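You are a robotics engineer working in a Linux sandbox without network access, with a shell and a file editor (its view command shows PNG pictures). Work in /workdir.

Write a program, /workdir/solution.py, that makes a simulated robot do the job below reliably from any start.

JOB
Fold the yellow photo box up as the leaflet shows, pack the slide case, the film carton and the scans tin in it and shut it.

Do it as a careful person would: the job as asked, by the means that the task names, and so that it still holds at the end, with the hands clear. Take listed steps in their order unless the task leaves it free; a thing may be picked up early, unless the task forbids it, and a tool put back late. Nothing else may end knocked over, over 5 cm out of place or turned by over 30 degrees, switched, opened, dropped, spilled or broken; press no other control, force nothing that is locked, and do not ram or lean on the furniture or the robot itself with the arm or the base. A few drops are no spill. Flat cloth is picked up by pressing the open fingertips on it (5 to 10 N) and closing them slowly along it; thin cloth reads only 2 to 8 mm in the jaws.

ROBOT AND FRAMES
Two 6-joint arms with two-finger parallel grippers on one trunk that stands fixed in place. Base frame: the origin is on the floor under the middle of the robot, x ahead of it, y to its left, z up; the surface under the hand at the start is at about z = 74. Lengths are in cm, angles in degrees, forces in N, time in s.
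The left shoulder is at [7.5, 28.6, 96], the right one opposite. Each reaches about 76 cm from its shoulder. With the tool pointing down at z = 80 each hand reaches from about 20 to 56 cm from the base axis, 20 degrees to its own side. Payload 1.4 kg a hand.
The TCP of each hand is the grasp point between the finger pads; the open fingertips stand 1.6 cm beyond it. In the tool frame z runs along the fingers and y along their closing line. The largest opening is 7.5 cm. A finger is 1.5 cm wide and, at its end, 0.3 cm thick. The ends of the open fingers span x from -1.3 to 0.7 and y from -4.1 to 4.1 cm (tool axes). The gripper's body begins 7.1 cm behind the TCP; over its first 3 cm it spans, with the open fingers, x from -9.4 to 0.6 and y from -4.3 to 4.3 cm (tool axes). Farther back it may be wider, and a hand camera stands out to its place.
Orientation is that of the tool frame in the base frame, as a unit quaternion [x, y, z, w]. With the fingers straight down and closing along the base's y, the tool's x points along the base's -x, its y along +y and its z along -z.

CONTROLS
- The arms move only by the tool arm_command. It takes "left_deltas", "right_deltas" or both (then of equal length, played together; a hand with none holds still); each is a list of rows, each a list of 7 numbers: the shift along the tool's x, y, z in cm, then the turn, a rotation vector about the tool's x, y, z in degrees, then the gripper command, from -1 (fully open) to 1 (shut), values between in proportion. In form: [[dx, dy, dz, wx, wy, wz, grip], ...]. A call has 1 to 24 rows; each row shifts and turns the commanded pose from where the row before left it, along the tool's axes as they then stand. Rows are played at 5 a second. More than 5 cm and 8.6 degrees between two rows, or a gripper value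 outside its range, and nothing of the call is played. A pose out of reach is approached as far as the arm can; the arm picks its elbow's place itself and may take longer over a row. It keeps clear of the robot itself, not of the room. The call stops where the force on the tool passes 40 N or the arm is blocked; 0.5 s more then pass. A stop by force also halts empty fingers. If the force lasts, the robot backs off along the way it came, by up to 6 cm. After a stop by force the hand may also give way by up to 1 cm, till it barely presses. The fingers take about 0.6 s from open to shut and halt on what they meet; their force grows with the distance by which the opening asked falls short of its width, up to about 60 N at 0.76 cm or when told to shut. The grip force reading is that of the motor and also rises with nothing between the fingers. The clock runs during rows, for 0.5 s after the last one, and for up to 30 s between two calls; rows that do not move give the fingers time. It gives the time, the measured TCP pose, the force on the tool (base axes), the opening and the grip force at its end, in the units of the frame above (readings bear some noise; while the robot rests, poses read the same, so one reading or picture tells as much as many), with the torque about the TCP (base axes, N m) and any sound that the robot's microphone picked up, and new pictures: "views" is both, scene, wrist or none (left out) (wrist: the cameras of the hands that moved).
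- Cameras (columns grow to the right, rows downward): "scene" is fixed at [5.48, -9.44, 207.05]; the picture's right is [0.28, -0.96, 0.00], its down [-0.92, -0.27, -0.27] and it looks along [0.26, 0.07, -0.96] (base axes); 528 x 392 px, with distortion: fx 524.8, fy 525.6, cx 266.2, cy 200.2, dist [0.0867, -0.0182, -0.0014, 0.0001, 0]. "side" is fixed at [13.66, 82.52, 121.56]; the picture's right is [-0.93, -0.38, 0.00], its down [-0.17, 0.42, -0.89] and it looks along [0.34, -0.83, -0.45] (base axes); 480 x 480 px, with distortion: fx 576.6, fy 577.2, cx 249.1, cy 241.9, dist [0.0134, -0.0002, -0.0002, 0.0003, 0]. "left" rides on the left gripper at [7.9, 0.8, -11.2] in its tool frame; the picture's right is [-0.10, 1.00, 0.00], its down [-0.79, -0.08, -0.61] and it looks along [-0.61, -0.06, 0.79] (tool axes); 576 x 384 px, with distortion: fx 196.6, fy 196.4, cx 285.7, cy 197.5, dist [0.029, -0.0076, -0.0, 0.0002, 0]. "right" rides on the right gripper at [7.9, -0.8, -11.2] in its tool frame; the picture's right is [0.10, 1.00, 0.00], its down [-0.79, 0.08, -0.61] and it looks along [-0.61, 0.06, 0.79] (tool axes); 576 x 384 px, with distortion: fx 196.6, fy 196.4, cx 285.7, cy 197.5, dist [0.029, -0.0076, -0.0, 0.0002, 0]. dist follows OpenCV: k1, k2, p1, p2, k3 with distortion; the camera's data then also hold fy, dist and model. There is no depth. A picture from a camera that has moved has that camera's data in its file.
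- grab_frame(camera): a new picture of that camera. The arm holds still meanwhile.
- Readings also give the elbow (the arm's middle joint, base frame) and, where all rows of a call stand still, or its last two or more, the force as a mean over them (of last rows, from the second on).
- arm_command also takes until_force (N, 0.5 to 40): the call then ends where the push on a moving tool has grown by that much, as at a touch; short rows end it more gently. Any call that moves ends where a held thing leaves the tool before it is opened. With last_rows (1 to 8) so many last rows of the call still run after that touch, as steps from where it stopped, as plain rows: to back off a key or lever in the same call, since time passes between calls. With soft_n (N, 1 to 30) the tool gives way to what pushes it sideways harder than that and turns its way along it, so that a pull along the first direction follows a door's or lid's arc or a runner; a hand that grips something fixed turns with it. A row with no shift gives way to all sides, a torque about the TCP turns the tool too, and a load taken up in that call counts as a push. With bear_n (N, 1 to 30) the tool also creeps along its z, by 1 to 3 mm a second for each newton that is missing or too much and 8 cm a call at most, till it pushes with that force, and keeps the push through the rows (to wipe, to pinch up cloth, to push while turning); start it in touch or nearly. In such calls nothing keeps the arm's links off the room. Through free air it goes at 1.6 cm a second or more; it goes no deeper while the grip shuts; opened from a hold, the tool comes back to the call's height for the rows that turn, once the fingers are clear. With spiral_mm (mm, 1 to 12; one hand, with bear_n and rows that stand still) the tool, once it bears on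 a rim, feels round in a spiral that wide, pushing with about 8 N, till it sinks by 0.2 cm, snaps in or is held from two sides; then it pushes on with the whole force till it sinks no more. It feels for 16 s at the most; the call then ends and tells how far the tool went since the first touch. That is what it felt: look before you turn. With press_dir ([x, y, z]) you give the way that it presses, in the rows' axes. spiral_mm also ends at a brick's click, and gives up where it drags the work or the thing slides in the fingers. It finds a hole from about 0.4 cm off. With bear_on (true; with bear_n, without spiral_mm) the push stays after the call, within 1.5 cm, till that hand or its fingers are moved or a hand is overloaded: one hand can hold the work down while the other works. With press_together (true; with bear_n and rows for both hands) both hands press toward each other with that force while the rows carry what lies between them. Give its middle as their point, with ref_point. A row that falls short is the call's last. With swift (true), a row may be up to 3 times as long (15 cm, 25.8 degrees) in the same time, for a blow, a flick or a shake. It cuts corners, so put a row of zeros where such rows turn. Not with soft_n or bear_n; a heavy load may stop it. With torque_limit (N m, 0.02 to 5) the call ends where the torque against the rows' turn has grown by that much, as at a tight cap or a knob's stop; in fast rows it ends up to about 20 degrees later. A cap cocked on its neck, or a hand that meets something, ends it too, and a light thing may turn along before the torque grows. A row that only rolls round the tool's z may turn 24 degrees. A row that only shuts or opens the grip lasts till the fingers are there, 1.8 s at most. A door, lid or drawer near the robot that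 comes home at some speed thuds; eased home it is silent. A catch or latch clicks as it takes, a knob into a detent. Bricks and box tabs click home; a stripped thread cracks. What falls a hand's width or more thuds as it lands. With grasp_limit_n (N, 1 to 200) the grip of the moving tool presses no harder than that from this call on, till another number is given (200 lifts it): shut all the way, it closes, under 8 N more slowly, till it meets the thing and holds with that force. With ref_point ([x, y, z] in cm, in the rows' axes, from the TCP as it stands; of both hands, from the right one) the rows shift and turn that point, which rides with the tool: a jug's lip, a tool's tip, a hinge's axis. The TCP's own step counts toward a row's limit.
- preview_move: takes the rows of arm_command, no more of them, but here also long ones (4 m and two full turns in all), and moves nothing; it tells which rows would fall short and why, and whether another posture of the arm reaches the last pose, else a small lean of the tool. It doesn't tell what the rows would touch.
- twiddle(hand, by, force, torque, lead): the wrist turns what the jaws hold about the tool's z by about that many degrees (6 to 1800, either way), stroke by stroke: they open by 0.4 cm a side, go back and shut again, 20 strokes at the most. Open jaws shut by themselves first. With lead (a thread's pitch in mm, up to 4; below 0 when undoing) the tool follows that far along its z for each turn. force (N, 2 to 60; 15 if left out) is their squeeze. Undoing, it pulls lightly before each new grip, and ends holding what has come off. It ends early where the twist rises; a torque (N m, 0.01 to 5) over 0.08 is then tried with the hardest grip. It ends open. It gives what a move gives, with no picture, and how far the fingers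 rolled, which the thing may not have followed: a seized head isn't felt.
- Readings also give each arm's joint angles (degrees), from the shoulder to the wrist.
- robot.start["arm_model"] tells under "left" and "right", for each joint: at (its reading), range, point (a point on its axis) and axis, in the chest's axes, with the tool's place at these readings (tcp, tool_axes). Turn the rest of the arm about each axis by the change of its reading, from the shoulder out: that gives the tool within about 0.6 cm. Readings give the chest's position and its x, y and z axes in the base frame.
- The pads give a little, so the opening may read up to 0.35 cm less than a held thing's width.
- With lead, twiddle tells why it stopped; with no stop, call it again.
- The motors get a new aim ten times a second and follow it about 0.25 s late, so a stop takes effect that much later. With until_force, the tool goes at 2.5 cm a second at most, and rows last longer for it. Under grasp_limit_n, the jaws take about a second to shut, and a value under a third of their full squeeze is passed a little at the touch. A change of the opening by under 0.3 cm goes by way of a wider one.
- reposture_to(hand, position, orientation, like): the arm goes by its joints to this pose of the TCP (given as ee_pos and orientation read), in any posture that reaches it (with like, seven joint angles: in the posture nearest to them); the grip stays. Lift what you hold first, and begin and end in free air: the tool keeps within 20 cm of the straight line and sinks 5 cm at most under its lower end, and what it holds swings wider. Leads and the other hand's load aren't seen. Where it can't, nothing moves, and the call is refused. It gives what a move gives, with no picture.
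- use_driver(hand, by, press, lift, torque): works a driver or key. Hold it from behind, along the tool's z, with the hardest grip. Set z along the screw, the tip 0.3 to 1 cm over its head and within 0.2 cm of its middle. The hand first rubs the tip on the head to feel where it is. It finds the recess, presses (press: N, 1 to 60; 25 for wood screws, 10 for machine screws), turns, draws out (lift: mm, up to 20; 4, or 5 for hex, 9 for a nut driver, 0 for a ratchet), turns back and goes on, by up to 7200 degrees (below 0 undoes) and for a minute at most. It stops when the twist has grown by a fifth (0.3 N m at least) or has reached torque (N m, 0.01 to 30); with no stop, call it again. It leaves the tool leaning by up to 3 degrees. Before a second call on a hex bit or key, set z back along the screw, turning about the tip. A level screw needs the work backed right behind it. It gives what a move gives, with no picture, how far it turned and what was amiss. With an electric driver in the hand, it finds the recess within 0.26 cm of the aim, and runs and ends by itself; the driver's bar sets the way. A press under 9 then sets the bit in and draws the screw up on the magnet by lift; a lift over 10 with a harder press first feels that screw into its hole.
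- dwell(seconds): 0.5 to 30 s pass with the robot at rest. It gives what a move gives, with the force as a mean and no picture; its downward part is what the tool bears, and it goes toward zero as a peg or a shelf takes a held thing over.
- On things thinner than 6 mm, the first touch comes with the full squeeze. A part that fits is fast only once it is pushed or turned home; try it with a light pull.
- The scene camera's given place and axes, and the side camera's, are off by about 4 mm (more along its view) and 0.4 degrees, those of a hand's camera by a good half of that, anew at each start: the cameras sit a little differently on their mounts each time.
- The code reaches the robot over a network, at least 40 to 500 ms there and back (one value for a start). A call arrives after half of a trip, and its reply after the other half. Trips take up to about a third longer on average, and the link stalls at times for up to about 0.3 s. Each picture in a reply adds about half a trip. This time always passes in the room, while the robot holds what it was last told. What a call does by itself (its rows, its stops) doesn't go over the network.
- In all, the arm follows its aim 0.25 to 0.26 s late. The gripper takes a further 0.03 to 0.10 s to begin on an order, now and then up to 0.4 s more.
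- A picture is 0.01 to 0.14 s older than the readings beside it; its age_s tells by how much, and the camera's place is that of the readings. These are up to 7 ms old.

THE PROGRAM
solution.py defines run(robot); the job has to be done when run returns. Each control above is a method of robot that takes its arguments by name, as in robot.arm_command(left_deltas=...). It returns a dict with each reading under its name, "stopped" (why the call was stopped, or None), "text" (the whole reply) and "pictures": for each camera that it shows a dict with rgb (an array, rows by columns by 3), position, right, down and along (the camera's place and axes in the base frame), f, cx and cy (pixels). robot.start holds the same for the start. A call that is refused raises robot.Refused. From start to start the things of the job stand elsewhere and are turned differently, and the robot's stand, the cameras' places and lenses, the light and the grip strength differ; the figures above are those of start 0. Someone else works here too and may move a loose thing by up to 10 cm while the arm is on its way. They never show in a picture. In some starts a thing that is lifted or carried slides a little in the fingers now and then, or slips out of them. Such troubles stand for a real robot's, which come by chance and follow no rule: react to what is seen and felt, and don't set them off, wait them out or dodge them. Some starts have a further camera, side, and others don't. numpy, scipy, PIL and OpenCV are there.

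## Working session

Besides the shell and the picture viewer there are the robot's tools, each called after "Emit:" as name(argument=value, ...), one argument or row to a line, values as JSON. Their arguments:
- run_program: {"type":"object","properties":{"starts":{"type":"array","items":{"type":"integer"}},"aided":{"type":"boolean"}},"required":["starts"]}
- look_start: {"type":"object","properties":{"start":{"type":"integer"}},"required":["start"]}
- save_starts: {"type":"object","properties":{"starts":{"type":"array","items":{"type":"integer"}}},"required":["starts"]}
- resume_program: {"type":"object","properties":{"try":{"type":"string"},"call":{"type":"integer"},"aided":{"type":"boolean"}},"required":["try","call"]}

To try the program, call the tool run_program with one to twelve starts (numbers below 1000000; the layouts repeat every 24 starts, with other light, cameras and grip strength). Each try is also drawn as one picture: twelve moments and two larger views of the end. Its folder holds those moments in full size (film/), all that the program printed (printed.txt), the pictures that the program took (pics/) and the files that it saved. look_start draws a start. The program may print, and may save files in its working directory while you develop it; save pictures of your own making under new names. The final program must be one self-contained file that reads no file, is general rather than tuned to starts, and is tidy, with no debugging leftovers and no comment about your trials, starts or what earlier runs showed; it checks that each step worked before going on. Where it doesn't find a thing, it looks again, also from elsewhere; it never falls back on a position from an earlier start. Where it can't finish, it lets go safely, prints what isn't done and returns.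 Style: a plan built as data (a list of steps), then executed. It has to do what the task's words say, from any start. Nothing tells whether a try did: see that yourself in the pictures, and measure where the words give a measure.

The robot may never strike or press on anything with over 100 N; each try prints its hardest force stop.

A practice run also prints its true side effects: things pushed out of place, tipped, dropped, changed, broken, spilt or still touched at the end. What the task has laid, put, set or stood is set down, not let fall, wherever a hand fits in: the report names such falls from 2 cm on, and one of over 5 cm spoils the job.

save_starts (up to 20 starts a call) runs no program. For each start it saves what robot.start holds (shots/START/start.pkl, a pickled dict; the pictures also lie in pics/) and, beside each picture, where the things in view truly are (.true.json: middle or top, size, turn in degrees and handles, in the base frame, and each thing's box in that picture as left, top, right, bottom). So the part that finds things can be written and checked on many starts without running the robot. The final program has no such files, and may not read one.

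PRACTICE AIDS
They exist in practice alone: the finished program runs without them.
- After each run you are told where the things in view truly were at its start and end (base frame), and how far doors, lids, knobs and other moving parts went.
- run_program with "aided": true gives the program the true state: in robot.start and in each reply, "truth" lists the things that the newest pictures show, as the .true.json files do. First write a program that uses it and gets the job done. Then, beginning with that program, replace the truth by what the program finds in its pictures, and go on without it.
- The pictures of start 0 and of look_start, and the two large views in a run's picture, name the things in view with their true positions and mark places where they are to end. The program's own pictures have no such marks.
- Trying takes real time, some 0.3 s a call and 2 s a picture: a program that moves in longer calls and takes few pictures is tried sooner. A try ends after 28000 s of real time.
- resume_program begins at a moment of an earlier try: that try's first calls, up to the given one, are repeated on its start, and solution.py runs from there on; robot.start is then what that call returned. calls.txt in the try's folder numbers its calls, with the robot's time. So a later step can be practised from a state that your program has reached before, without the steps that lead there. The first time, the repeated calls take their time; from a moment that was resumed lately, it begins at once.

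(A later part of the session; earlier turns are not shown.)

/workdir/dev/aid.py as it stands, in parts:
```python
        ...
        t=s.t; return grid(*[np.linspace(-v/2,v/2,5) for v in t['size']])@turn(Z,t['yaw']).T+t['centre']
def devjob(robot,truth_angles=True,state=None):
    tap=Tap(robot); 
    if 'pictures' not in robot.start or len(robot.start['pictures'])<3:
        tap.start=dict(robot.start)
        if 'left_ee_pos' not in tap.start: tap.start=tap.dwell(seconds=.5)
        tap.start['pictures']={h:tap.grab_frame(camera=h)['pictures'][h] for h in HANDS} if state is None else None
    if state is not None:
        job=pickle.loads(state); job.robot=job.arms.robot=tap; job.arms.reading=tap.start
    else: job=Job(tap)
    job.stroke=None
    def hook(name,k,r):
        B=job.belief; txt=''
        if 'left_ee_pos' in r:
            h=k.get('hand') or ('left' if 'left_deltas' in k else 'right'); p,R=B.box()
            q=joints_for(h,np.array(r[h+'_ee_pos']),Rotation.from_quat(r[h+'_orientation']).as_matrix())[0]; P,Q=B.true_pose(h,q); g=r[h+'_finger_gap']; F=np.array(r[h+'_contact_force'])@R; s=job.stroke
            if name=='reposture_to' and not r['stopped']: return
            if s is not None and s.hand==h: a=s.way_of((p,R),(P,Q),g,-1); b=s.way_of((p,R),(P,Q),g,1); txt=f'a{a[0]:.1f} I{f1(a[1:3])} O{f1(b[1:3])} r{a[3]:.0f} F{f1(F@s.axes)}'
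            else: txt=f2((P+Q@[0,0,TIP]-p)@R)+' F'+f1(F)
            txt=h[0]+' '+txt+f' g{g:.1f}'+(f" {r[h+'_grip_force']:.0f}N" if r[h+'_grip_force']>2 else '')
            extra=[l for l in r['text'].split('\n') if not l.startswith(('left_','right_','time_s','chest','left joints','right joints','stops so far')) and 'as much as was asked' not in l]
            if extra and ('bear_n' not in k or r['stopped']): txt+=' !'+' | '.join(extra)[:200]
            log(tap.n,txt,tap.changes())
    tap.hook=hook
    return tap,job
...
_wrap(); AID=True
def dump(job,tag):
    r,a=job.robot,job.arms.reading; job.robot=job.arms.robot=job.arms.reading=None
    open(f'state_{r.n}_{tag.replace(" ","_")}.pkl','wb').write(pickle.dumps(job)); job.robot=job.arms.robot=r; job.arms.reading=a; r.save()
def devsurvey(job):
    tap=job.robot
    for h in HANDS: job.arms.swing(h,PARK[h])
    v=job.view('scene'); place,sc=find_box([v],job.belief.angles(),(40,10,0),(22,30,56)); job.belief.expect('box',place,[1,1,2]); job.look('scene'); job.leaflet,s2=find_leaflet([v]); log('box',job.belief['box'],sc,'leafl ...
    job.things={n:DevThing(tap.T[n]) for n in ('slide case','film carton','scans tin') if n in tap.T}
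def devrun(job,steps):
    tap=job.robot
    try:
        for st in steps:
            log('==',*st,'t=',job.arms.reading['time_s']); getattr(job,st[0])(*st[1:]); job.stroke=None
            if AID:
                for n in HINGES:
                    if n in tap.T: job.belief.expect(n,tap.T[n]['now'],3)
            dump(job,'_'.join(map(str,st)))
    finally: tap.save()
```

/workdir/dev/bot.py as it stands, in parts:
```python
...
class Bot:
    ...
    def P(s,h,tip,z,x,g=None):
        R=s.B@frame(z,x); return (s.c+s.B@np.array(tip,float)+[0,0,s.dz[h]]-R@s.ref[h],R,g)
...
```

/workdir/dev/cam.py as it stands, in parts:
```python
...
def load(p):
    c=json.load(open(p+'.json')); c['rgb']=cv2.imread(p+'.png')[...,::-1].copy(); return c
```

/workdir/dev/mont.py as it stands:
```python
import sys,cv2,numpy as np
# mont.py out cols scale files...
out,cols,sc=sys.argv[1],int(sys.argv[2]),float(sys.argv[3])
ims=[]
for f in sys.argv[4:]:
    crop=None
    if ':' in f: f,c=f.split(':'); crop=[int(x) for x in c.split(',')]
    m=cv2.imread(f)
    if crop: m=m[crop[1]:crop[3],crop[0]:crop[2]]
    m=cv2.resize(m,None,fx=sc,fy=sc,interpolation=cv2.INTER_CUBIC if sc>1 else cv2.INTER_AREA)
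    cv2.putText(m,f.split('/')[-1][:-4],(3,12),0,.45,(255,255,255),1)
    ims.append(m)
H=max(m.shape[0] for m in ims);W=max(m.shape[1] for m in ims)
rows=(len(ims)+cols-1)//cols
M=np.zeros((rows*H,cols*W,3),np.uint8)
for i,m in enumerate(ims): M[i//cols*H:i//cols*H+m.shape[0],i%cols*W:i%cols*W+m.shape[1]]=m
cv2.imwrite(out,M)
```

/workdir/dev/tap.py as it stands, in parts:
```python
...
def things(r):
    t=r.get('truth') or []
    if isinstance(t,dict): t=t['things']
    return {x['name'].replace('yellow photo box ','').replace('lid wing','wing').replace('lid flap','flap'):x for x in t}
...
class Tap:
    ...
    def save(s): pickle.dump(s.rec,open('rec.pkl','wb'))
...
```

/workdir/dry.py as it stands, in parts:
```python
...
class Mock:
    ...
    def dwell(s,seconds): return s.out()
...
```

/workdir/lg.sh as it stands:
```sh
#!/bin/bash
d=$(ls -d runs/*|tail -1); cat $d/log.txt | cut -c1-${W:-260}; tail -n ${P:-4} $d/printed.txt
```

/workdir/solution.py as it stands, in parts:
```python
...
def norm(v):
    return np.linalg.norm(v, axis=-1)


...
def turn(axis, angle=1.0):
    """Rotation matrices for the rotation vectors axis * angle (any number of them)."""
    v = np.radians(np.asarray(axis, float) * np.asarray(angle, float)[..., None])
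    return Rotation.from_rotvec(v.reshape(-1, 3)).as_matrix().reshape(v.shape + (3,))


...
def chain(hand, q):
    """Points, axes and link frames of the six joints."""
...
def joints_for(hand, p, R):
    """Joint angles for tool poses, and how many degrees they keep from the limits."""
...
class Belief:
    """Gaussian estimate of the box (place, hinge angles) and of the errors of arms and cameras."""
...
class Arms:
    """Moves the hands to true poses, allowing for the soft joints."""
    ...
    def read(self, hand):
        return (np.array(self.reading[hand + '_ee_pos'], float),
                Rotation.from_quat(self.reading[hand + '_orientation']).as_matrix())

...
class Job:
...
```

Emit:
run_program(
  starts=[21],
  aided=true,
)

```text
start 21: the program crashed; ended at 28 s after 16 calls; force stops 0; side effects: none; picture: runs/025_start21/film.png
truly, at the start (base frame, cm): yellow photo box middle [35.6, 9.2, 74.1], turned 19.0 degrees; slide case middle [28.1, -32.3, 75.1], turned -27.0 degrees; yellow photo box inside top [35.5, 9.4, 74.3], turned 19.0 degrees; film carton middle [49.0, -25.3, 75.9], turned -38.0 degrees; scans tin middle [33.6, -20.2, 74.9], turned 90.0 degrees; yellow photo box left side middle [24.9, 5.6, 74.1], turned to -0.0 degrees (shut 90.0, open 0.0); yellow photo box left front ear middle [28.2, -4.1, 74.1], turned to -0.0 degrees (shut 90.0, open 0.0); yellow photo box front wall middle [38.9, -0.5, 74.1], turned to -0.0 degrees (shut 90.0, open 0.0); yellow photo box left back ear middle [21.6, 15.3, 74.1], turned to 0.0 degrees (shut 90.0, open 0.0); yellow photo box wall top middle [39.9, -3.3, 74.1], turned to -0.0 degrees (shut 90.0, open 0.0); yellow photo box inner wall middle [40.9, -6.1, 74.1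], turned to -0.0 degrees (shut 90.0, open 0.0); yellow photo box back wall middle [32.2, 19.0, 74.1], turned to -0.0 degrees (shut 90.0, open 0.0); yellow photo box right side middle [46.3, 12.9, 74.1], turned to -0.0 degrees (shut 90.0, open 0.0); yellow photo box right front ear middle [49.6, 3.2, 74.1], turned to -0.0 degrees (shut 90.0, open 0.0); yellow photo box left lid wing middle [19.3, 25.3, 74.1], turned to 0.0 degrees (shut 90.0, open 0.0); yellow photo box lid middle [29.1, 28.3, 74.1], turned to 0.0 degrees (shut 90.0, open 0.0)
truly, at the end (base frame, cm): yellow photo box middle [35.4, 9.8, 74.2], turned 19.0 degrees; slide case middle [28.1, -32.3, 75.1], turned -27.0 degrees; yellow photo box inside top [35.3, 10.0, 74.3], turned 19.0 degrees; film carton middle [49.0, -25.3, 75.9], turned -38.0 degrees; scans tin middle [33.6, -20.2, 74.9], turned 90.0 degrees; yellow photo box inner wall middle [40.6, -5.4, 75.0], turned to 19.6 degrees (shut 90.0, open 0.0); yellow photo box wall top middle [39.7, -2.8, 74.2], turned to -0.1 degrees (shut 90.0, open 0.0); yellow photo box front wall middle [38.7, 0.0, 74.2], turned to -0.2 degrees (shut 90.0, open 0.0); yellow photo box left front ear middle [28.0, -3.5, 74.2], turned to 0.0 degrees (shut 90.0, open 0.0); yellow photo box right front ear middle [49.4, 3.8, 74.2], turned to 0.0 degrees (shut 90.0, open 0.0); yellow photo box left side middle [24.7, 6.2, 74.2], turned to 0.0 degrees (shut 90.0, open 0.0); yellow photo box right side middle [46.1, 13.5, 74.2], turned to 0.0 degrees (shut 90.0, open 0.0); yellow photo box back wall middle [32.1, 19.6, 74.1], turned to 0.1 degrees (shut 90.0, open 0.0); yellow photo box left back ear middle [21.4, 15.9, 74.2], turned to 0.1 degrees (shut 90.0, open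 0.0); yellow photo box right back ear middle [42.8, 23.2, 74.2], turned to 0.1 degrees (shut 90.0, open 0.0); leaflet middle [66.2, 16.0, 87.3], turned -94.0 degrees
truly, parts that move: yellow photo box left side turns from 90 (shut) to 0 (open) degrees: -0 at the start, -0 to -0 on the way, 0 at the end; yellow photo box left front ear turns from 90 (shut) to 0 (open) degrees: -0 at the start, -0 to -0 on the way, 0 at the end; yellow photo box front wall turns from 90 (shut) to 0 (open) degrees: -0 at the start, -0.3 to -0 on the way, -0.2 at the end; yellow photo box left back ear turns from 90 (shut) to 0 (open) degrees: 0 at the start, 0 to 0.1 on the way, 0.1 at the end; yellow photo box wall top turns from 90 (shut) to 0 (open) degrees: -0 at the start, -0.1 to 8.5 on the way, -0.1 at the end; yellow photo box inner wall turns from 90 (shut) to 0 (open) degrees: -0 at the start, -0 to 46 on the way, 19.6 at the end; yellow photo box back wall turns from 90 (shut) to 0 (open) degrees: -0 at the start, -0 to 0.1 on the way, 0.1 at the end; yellow photo box right side turns from 90 (shut) to 0 (open) degrees: -0 at the start, -0 to -0 on the way, 0 at the end
Traceback (most recent call last):
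  File "solution.py", line 1097, in run
    devrun(job,[('lift','wall top'),('lift','left side'),('push','left side',138),('lift','right side'),('push','right side',138),('tuck','left front ear'),('tuck','right front ear')])
    ~~~~~~^^^^^^^^^^^^^^^^^^^^^^^^^^^^^^^^^^^^^^^^^^^^^^^^^^^^^^^^^^^^^^^^^^^^^^^^^^^^^^^^^^^^^^^^^^^^^^^^^^^^^^^^^^^^^^^^^^^^^^^^^^^^^^^^^^^^^^^^^^^^^^^^^^^^^^^^^^^^^^^^^^^^^^^^^^^^^^
  File "solution.py", line 1093, in devrun
    dump(job,'_'.join(map(str,st)))
    ~~~~^^^^^^^^^^^^^^^^^^^^^^^^^^^
  File "solution.py", line 1079, in dump
    open(f'state_{r.n}_{tag.replace(" ","_")}.pkl','wb').write(pickle.dumps(job)); job.robot=job.arms.robot=r; job.arms.reading=a; r.save()
                                                               ~~~~~~~~~~~~^^^^^
_pickle.PicklingError: Can't pickle <class '<run_path>.Job'>: import of module '<run_path>' failed
```

```bash
cd /workdir; ./lg.sh
```

```text
4 look scene moved [-0.3 -0.3 -1.1] play [0.0 0.0 0.0 0.0 0.0 0.0] 393 B=35.6,9.2,19
box [35.76  8.62 19.35] 0.8317047709295916 leaflet [56.67 16.   -5.33] 0.5969400351600987
== lift wall top t= 2.9
  plan 0.7 left [ 0. 18.  0.  1.] None 0.0s
6 l a0.1 I[-0.5 6.2] O[7.0 5.7] r-4 F[2.2 -5.9 -0.2] g7.5 
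7 look left moved [0.1 0.2 0.1] play [-0.0 -0.0 -0.0 -0.0 0.0 -0.0] 143 
8 l a0.0 I[-0.7 1.4] O[6.8 0.9] r-4 F[1.7 -2.1 1.7] g7.5 
9 l a0.7 I[-1.4 -0.3] O[6.0 -1.0] r-5 F[2.0 -7.6 34.8] g7.4 
10 l a0.6 I[0.1 -0.5] O[5.8 -0.9] r-4 F[-0.5 2.3 34.2] g5.8 9N B=35.7,8.9,19
11 l a0.6 I[0.0 -0.5] O[5.5 -0.2] r3 F[0.4 0.6 32.5] g5.5 15N WT=3 IW=5
12 l a0.7 I[-0.1 -0.5] O[5.3 0.8] r14 F[1.4 -1.8 33.9] g5.5 13N WT=8 IW=10
13 l a0.9 I[-0.1 -0.7] O[4.5 1.9] r28 F[0.6 -8.0 35.1] g5.3 14N IW=26
14 l a0.8 I[-0.1 -0.7] O[3.6 2.9] r43 F[2.2 -8.4 28.8] g5.1 14N WT=5 IW=46
15 l a0.4 I[1.5 1.0] O[3.9 3.5] r46 F[-0.4 0.1 -0.8] g3.5 !stopped in row 5 (left hand): the held thing left the tool; the commanded pose is now the measured one WT=0 IW=20
16 l a-0.1 I[-1.0 4.0] O[4.5 9.0] r42 F[-0.5 1.2 -2.2] g7.5 B=35.4,9.8,19
  File "solution.py", line 1079, in dump
    open(f'state_{r.n}_{tag.replace(" ","_")}.pkl','wb').write(pickle.dumps(job)); job.robot=job.arms.robot=r; job.arms.reading=a; r.save()
                                                               ~~~~~~~~~~~~^^^^^
_pickle.PicklingError: Can't pickle <class '<run_path>.Job'>: import of module '<run_path>' failed
```

```bash
cd /workdir; cat > dev/fitk2.py <<'EOF'
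import sys,glob,pickle
for f in sorted(glob.glob('src/[a-b]_*.py')): exec(open(f).read())
np.set_printoptions(suppress=True,precision=2,linewidth=200)
for d in sys.argv[1:]:
  rec=pickle.load(open(d+'/rec.pkl','rb')); aim={}; D={'left':[],'right':[]}
  for (name,k),r in rec:
    if name=='reposture_to': aim[k['hand']]=(np.array(k['position']),Rotation.from_quat(k['orientation']).as_matrix())
    if name=='arm_command':
        h='left' if 'left_deltas' in k else 'right'
        if h not in aim: continue
        p,R=aim[h]
        for row in k[h+'_deltas']: p=p+R@row[:3]; R=R@turn(row[3:6])
        aim[h]=(p,R)
        if r['stopped'] or 'bear_n' in k: del aim[h]; continue
        q=joints_for(h,np.array(r[h+'_ee_pos']),Rotation.from_quat(r[h+'_orientation']).as_matrix())[0]; qc=joints_for(h,p,R)[0]; P,A,_=chain(h,q); F=np.array(r[h+'_contact_force']); T=np.array(r[h+'_wrist_torque'])
        tau=-((np.cross((P[6]-P[:6])/100,F)+T)*A).sum(1); D[h].append((qc-q,tau))
        if len(sys.argv)==2 and norm(F)>10: print(F,T,'dq',qc-q,'tau',tau)
  for h,v in D.items():
    if len(v)>3: dq,tau=np.array(v).transpose(1,0,2); dq=np.radians(dq); print(d,h,len(v),(dq*tau).sum(0)/(dq*dq).sum(0),(tau*tau).sum(0)/(dq*tau).sum(0))
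EOF
python3 - <<'EOF'
s=open('dev/aid.py').read()
a=s.index('def dump'); b=s.index('def devsurvey')
s=s[:a]+'''def dump(job,tag):
    st=dict(belief=job.belief.__dict__,arms={k:v for k,v in job.arms.__dict__.items() if k not in('robot','belief','reading')},job={k:v for k,v in job.__dict__.items() if k not in('robot','belief','arms','things','stroke')},things={n:t.__dict__ for n,t in job.things.items()},T=job.robot.T,n=job.robot.n)
    open(f'state_{job.robot.n}_{tag.replace(" ","_")}.pkl','wb').write(pickle.dumps(st)); job.robot.save()
'''+s[b:]
a=s.index("    if 'pictures' not in robot.start"); b=s.index("    job.stroke=None\n    def hook")
s=s[:a]+'''    if STATE is not None:
        import base64,zlib
        st=pickle.loads(zlib.decompress(base64.b64decode(STATE))); tap.n=st['n']; tap.T={**st['T'],**tap.T}
        job=Job.__new__(Job); job.__dict__.update(st['job']); job.robot=tap; job.belief=Belief.__new__(Belief); job.belief.__dict__.update(st['belief'])
        job.arms=Arms.__new__(Arms); job.arms.__dict__.update(st['arms'],robot=tap,belief=job.belief,reading=tap.start if 'left_ee_pos' in tap.start else tap.dwell(seconds=.5)); job.things={}
        for n,t in st['things'].items():
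            K=DevThing if 't' in t else Thing; job.things[n]=K.__new__(K); job.things[n].__dict__.update(t)
    else: job=Job(tap)
'''+s[b:]
s=s.replace("def devjob(robot,truth_angles=True,state=None):","def devjob(robot):")+"STATE=None\n"
open('dev/aid.py','w').write(s)
EOF
cat > mk.sh <<'EOF'
#!/bin/bash
# mk.sh experiment.py [RUN CALL]  (RUN CALL: embed the state saved at that call, for resume_program)
cat src/[a-g]_*.py dev/tap.py dev/aid.py > solution.py
if [ -n "$2" ]; then python3 -c "
import glob,base64,zlib
f=glob.glob('runs/$2*/state_$3_*.pkl')[0]; print('STATE=%r'%base64.b64encode(zlib.compress(open(f,'rb').read())))" >> solution.py; fi
cat $1 >> solution.py
EOF
sed -i 's/^def devrun(job,steps):/def devrun(job,steps):\n    import traceback/; s/^    finally: tap.save()/    except Exception: log(traceback.format_exc()[-900:])\n    finally: tap.save()/' dev/aid.py
python3 dev/fitk2.py runs/025_start21
```

```text
[-4.4  6.5 34.8] [-1.3  -0.45 -0.02] dq [ 0.2   2.54  1.04 -2.06 -0.48  0.42] tau [ 0.64 16.02  6.74 -1.23  0.02  0.16]
[ 1.2 -2.  34.2] [0.19 0.15 0.17] dq [ 0.22  2.57  0.83 -0.48 -0.11  0.31] tau [-0.09 16.56  8.42 -0.05 -0.22 -0.06]
[-0.2 -0.7 32.5] [0.86 0.3  0.19] dq [-0.07  1.71  2.03 -1.47 -3.06  0.39] tau [-0.12 14.64  7.42 -0.08 -0.49  0.02]
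[-1.9  1.2 33.9] [0.82 0.28 0.23] dq [-0.2   2.14  1.26  2.57 -1.67 -1.3 ] tau [-0.03 14.68  7.55  0.78 -0.12 -0.19]
[-3.2  7.4 35.1] [0.8  0.27 0.01] dq [ 0.02  1.95  1.3   6.69  0.93 -1.14] tau [ 1.39 13.98  6.31  1.54  0.06 -0.13]
[-4.9  7.2 28.8] [0.47 0.1  0.  ] dq [ 0.02  1.66  0.57 12.4   1.91 -2.65] tau [ 0.74 11.02  4.33  2.62  0.66 -0.38]
runs/025_start21 left 8 [ 59.48 390.95 275.99  13.04  10.3    8.69] [1065.91  395.27  344.35   16.74   14.07   11.4 ]
```

```bash
cd /workdir; ls; wc -l src/* dev/*.py; cat mk.sh lg.sh mo.sh
```

```text
dev
dry.py
lg.sh
mk.sh
mo.sh
pics
runs
shots
solution.py
src
start0
tr.py
v
    64 src/a_geom.py
   100 src/b_arm.py
    83 src/c_box.py
   271 src/d_vision.py
   108 src/e_arms.py
   157 src/f_plan.py
   214 src/g_job.py
    67 dev/aid.py
    41 dev/base0.py
    55 dev/base1.py
   107 dev/bot.py
    17 dev/cam.py
    18 dev/e1.py
    17 dev/e2.py
    26 dev/e3.py
    36 dev/e4.py
    10 dev/e5.py
    13 dev/e6.py
    17 dev/e7.py
    59 dev/fitcol.py
    13 dev/fitk.py
    19 dev/fitk2.py
    32 dev/fitkin.py
    10 dev/idn.py
    62 dev/kin.py
    17 dev/mont.py
     9 dev/orth.py
    29 dev/outl.py
    20 dev/reach1.py
    27 dev/reach2.py
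    34 dev/tap.py
    51 dev/v1.py
    27 dev/v2.py
    35 dev/v3.py
    28 dev/v4.py
    18 dev/v5.py
    14 dev/v6.py
    16 dev/v7.py
    21 dev/x1.py
     3 dev/x2.py
  1965 total
#!/bin/bash
# mk.sh experiment.py [RUN CALL]  (RUN CALL: embed the state saved at that call, for resume_program)
cat src/[a-g]_*.py dev/tap.py dev/aid.py > solution.py
if [ -n "$2" ]; then python3 -c "
import glob,base64,zlib
f=glob.glob('runs/$2*/state_$3_*.pkl')[0]; print('STATE=%r'%base64.b64encode(zlib.compress(open(f,'rb').read())))" >> solution.py; fi
cat $1 >> solution.py
#!/bin/bash
d=$(ls -d runs/*|tail -1); cat $d/log.txt | cut -c1-${W:-260}; tail -n ${P:-4} $d/printed.txt
#!/bin/bash
# mo.sh cam cols scale crop [first]
d=${D:-$(ls -d runs/*|tail -1)}; python3 dev/mont.py v/a.png $2 $3 $(for f in $d/pics/*$1.png; do echo $f${4:+:$4}; done | tail -n +${5:-2} | head -n ${6:-100})
```

```bash
cd /workdir; cat src/a_geom.py src/b_arm.py src/c_box.py
```

```text
"""Folds the yellow photo box as its leaflet shows, packs three things in it and shuts it.

Lengths are in cm, angles in degrees.  The box frame has its origin on the table under the
middle of the base, -y toward the front wall and +y toward the lid.  A pose is a pair (p, R).
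"""
import cv2
import numpy as np
from scipy.ndimage import map_coordinates
from scipy.spatial import cKDTree
from scipy.spatial.distance import cdist
from scipy.spatial.transform import Rotation

# ---------------------------------------------------------------- geometry
X, Y, Z = np.eye(3)


def sind(a):
    return np.sin(np.radians(a))


def cosd(a):
    return np.cos(np.radians(a))


def norm(v):
    return np.linalg.norm(v, axis=-1)


def unit(v):
    return v / np.maximum(norm(v), 1e-9)[..., None]


def turn(axis, angle=1.0):
    """Rotation matrices for the rotation vectors axis * angle (any number of them)."""
    v = np.radians(np.asarray(axis, float) * np.asarray(angle, float)[..., None])
    return Rotation.from_rotvec(v.reshape(-1, 3)).as_matrix().reshape(v.shape + (3,))


def rotvec(R):
    return Rotation.from_matrix(R.reshape(-1, 3, 3)).as_rotvec(degrees=True).reshape(R.shape[:-1])


def apply(R, v):
    return np.einsum('...ij,...j->...i', R, v)


def transposed(R):
    return np.swapaxes(R, -1, -2)


def heading(v):
    return np.degrees(np.arctan2(v[..., 1], v[..., 0]))


def segment_gap(a, b, c, d):
    """Distance between the segments a-b and c-d."""
    u, v, w = b - a, d - c, a - c
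    uu, vv, uv, uw, vw = (np.einsum('...i,...i', m, n) for m, n in ((u, u), (v, v), (u, v), (u, w), (v, w)))
    s = np.clip((uv * vw - vv * uw) / (uu * vv - uv * uv + 1e-9), 0, 1)
    t = np.clip((uv * s + vw) / (vv + 1e-9), 0, 1)
    s = np.clip((uv * t - uw) / (uu + 1e-9), 0, 1)
    return norm(w + s[..., None] * u - t[..., None] * v)


# ---------------------------------------------------------------- the arms
HANDS = {'left': 1, 'right': -1}
OTHER = {'left': 'right', 'right': 'left'}
JOINT_RANGE = np.array([[-148, 173], [-88, 118], [2, 175], [-88, 88], [2, 178], [-118, 118.0]])
STIFFNESS = np.array([120, 210, 147, 14, 10, 8.0])      # N m per radian
TCP = np.array([4.4, 0, 16.63])                         # from the wrist, tool axes
TIP = 1.6                                               # fingertips beyond the TCP
OPEN = 7.5
UPPER_ARM, FOREARM, WRIST = 26.4, np.array([-6, 0, 24.5]), 7.4


def chain(hand, q):
    """Points, axes and link frames of the six joints."""
    s = HANDS[hand]
    p = np.broadcast_to(np.array([6, 30.0 * s, 96]), q.shape[:-1] + (3,))
    R = np.eye(3)
    points, axes, frames = [], [], []
    links = ((-s * Z, 2 * X), (Y, UPPER_ARM * Z), (Y, FOREARM), (Y, WRIST * Z), (-s * X, 0 * X), (-s * Z, TCP))
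    for i, (axis, link) in enumerate(links):
        R = R @ turn(axis, q[..., i] - 90 * (i == 4))
        points.append(p)
        axes.append(R @ axis)
        frames.append(R)
        p = p + R @ link
    return np.stack(points + [p], -2), np.stack(axes, -2), frames


def tool_pose(hand, q):
    points, _, frames = chain(hand, q)
    return points[..., 6, :], frames[5]


def joints_for(hand, p, R):
    """Joint angles for tool poses, and how many degrees they keep from the limits."""
    s = HANDS[hand]
    wrist = p - R @ TCP - [6, 30 * s, 96]
    yaw = heading(wrist)
    M = turn(Z, -yaw) @ R
    pitch = np.degrees(np.arctan2(M[..., 0, 2], M[..., 2, 2])) % 360
    r = norm(wrist[..., :2]) - 2 - WRIST * sind(pitch)
    z = wrist[..., 2] - WRIST * cosd(pitch)
    fore = norm(FOREARM)
    k = (r * r + z * z - UPPER_ARM ** 2 - fore ** 2) / (2 * UPPER_ARM * fore)
    bend = np.degrees(np.arccos(np.clip(k, -1, 1)))
    shoulder = np.degrees(np.arctan2(r, z) - np.arctan2(fore * sind(bend), UPPER_ARM + fore * cosd(bend)))
    elbow = bend + np.degrees(np.arctan2(-FOREARM[0], FOREARM[2]))
    q = np.stack([-s * yaw, shoulder, elbow, pitch - shoulder - elbow,
                  90 + s * np.degrees(np.arcsin(np.clip(M[..., 1, 2], -1, 1))),
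                  -s * np.degrees(np.arctan2(M[..., 1, 0], M[..., 1, 1]))], -1)
    margin = np.minimum(q - JOINT_RANGE[:, 0], JOINT_RANGE[:, 1] - q).min(-1)
    return q, np.minimum(margin, bend - 12 - 100 * np.maximum(k - 1, 0))


def spheres_along(rods, spacing):
    """Rows of (link, x, y, z, radius) that fill the given rods."""
    return np.array([[link, *centre, radius] for link, a, b, radius in rods
                     for centre in np.linspace(a, b, int(norm(np.subtract(a, b)) / spacing) + 2)])


# Links: 0 forearm, 1 wrist, 2 gripper body and camera.
ARM_SHAPE = spheres_along([
    (0, (-3, 0, -22), (0, 0, -2), 3.7), (0, (0.6, -1.8, 0.7), (0.6, 1.8, 0.7), 3.2),
    (1, (-7.5, 0, 0.8), (-3, 0, 0.4), 2.8), (1, (-7.3, 0, -2.3), (1.4, 0, -2.9), 2.8),
    (2, (-4.4, 0, -18.1), (-4.4, 0, -12), 2.9), (2, (-8.6, -3.9, -8.5), (-8.6, 3.9, -8.5), 1.1),
    (2, (-0.6, -4.0, -8.0), (-0.6, 4.0, -8.0), 1.1), (2, (-5.9, -3.7, -8.4), (-3.3, -3.7, -8.4), 1.1),
    (2, (-5.9, 3.7, -8.4), (-3.3, 3.7, -8.4), 1.1), (2, (2, 0, -12.2), (6, 0, -12.2), 0.9),
    (2, (8.6, -0.5, -12.1), (8.6, 0.5, -12.1), 1.7)], 3.0)
# One finger, from its pad's face outward.
FINGER_SHAPE = spheres_along([
    (2, (0.2, 0.25, 1.3), (0.4, 2.3, -6.4), 0.3), (2, (-0.6, 0.25, 1.2), (-9.3, 2.3, -6.2), 0.3),
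    (2, (-2.5, 0.3, -0.5), (-9.2, 0.3, -6.2), 0.3), (2, (0.4, 0.3, -1), (0.4, 0.3, -6.4), 0.3)], 2.2)
RADII = np.r_[ARM_SHAPE[:, 4], FINGER_SHAPE[:, 4], FINGER_SHAPE[:, 4]]


def arm_spheres(hand, q, gap):
    """Centres of the spheres that stand for the arm; RADII gives their sizes."""
    points, _, frames = chain(hand, q)
    parts = []
    for link, (point, frame) in enumerate(((3, 2), (4, 3), (6, 5))):
        parts.append(points[..., point, None, :] + ARM_SHAPE[ARM_SHAPE[:, 0] == link, 1:4] @ transposed(frames[frame]))
    finger = FINGER_SHAPE[:, 1:4] + np.asarray(gap)[..., None, None] / 2 * Y
    for mirror in (1, -1):
        parts.append(points[..., 6, None, :] + (finger * [1, mirror, 1]) @ transposed(frames[5]))
    return np.concatenate(parts, -2)


def trunk_gap(spheres):
    """Clearance between an arm and the robot's own cross beam."""
    out = np.stack([spheres[..., 0] - 16.2, abs(spheres[..., 1]) - 43.7, abs(spheres[..., 2] - 82.7) - 3.7], -1)
    return (norm(np.maximum(out, 0)) + np.minimum(out.max(-1), 0) - RADII).min(-1)


def arms_gap(many, other):
    """Clearance of each arm posture in many from all the postures in other."""
    a, b = many.reshape(-1, 3).astype(np.float32), other.reshape(-1, 3).astype(np.float32)
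    radii = np.tile(RADII, len(b) // len(RADII)).astype(np.float32)
    gaps = np.concatenate([(cdist(part, b) - radii).min(1) for part in np.array_split(a, len(a) // 4000 + 1)])
    return (gaps.reshape(many.shape[:-1]) - RADII).min(-1)


# ---------------------------------------------------------------- the blank
CARD = 0.27


class Panel:
    """A convex piece of the flat blank, hinged to its parent."""

    def __init__(self, parent, hinge, out, corners):
        self.parent = parent
        self.hinge = np.array([*hinge, CARD / 2])
        self.out = np.array([*out, 0.0])
        self.axis = np.cross(self.out, Z)
        corners = np.array([[x, y, CARD / 2] for x, y in corners])
        if np.cross(corners[1] - corners[0], corners[2] - corners[1])[2] < 0:
            corners = corners[::-1]
        self.corners = corners
        self.width = ((corners - self.hinge) @ self.out).max()
        edges = np.roll(corners, -1, 0) - corners
        self.normals = unit(np.cross(edges, Z))
        rim = [(c + e * t, n) for c, e, n in zip(corners, edges, self.normals)
               for t in (np.arange(int(norm(e) / 0.4) + 1) + 0.5) / (int(norm(e) / 0.4) + 1)]
        self.rim, self.rim_normals = map(np.array, zip(*rim))
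        grid = np.stack(np.meshgrid(np.arange(-13.65, 14, 0.7), np.arange(-18.9, 32, 0.7), CARD / 2), -1).reshape(-1, 3)
        self.face = grid[self.outside(grid) < -0.1]

    def outside(self, points):
        return (points @ self.normals.T - (self.corners * self.normals).sum(1)).max(-1)


def make_panels():
    def strip(y0, w0, y1, w1):
        return [(-w0, y0), (w0, y0), (w1, y1), (-w1, y1)]

    panels = {
        'base': Panel(None, (0, 0), (0, 1), strip(-7.65, 8.65, 7.65, 8.65)),
        'front wall': Panel('base', (0, -7.65), (0, -1), strip(-7.65, 8.78, -12.97, 8.78)),
        'wall top': Panel('front wall', (0, -12.97), (0, -1), strip(-12.97, 8.4, -13.64, 8.4)),
        'inner wall': Panel('wall top', (0, -13.64), (0, -1), strip(-13.64, 8.4, -18.73, 8.13)),
        'back wall': Panel('base', (0, 7.65), (0, 1), strip(7.65, 8.6, 12.95, 8.6)),
        'lid': Panel('back wall', (0, 12.95), (0, 1), strip(12.95, 8.25, 27.2, 8.25)),
        'flap': Panel('lid', (0, 27.2), (0, 1), strip(27.2, 7.75, 31.75, 6.55))}
    wing = [(8.2, 13.5), (9.2, 13.8), (10.2, 14.6), (11.3, 16.1), (12.7, 18.65), (12.7, 24.9), (8.2, 26.6)]
    ear = [(9.0, 7.33), (13.8, 7.33), (13.8, 11.3), (12.75, 13.28), (9.0, 13.28)]
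    for side, s in (('left', -1), ('right', 1)):
        panels[side + ' side'] = Panel('base', (8.65 * s, 0), (s, 0),
                                       [(8.65 * s, -7.33), (13.97 * s, -7.33), (13.97 * s, 7.33), (8.65 * s, 7.33)])
        panels[side + ' wing'] = Panel('lid', (8.2 * s, 21.7), (s, 0), [(x * s, y) for x, y in wing])
        for end, e in (('front', -1), ('back', 1)):
            panels[f'{side} {end} ear'] = Panel(side + ' side', (11.3 * s, 7.33 * e), (0, e),
                                                [(x * s, y * e) for x, y in ear])
    return panels


PANELS = make_panels()


def panel_poses(angles):
    """For each panel the pose that takes its points on the flat blank into the box frame."""
    poses = {'base': (np.zeros(3), np.eye(3))}
    for name, panel in PANELS.items():
        if panel.parent:
            p, R = poses[panel.parent]
            fold = turn(panel.axis, angles.get(name, 0.0))
            poses[name] = (p + R @ (panel.hinge - fold @ panel.hinge), R @ fold)
    return poses


def card_points(poses, part, names=PANELS):
    return np.vstack([poses[n][0] + getattr(PANELS[n], part) @ poses[n][1].T for n in names])


def card_depth(poses, eye, rays, skip=()):
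    """How far along each ray from the eye (box frame) the nearest card lies."""
    depth = np.full(len(rays), np.inf)
    for name, (p, R) in poses.items():
        if name not in skip:
            origin, way = (eye - p) @ R, rays @ R
            t = (CARD / 2 - origin[2]) / np.where(abs(way[:, 2]) < 1e-9, 1e-9, way[:, 2])
            hit = (t > 0) & (PANELS[name].outside(origin + t[:, None] * way) < 0.02)
            depth = np.where(hit, np.minimum(depth, t), depth)
    return depth
```

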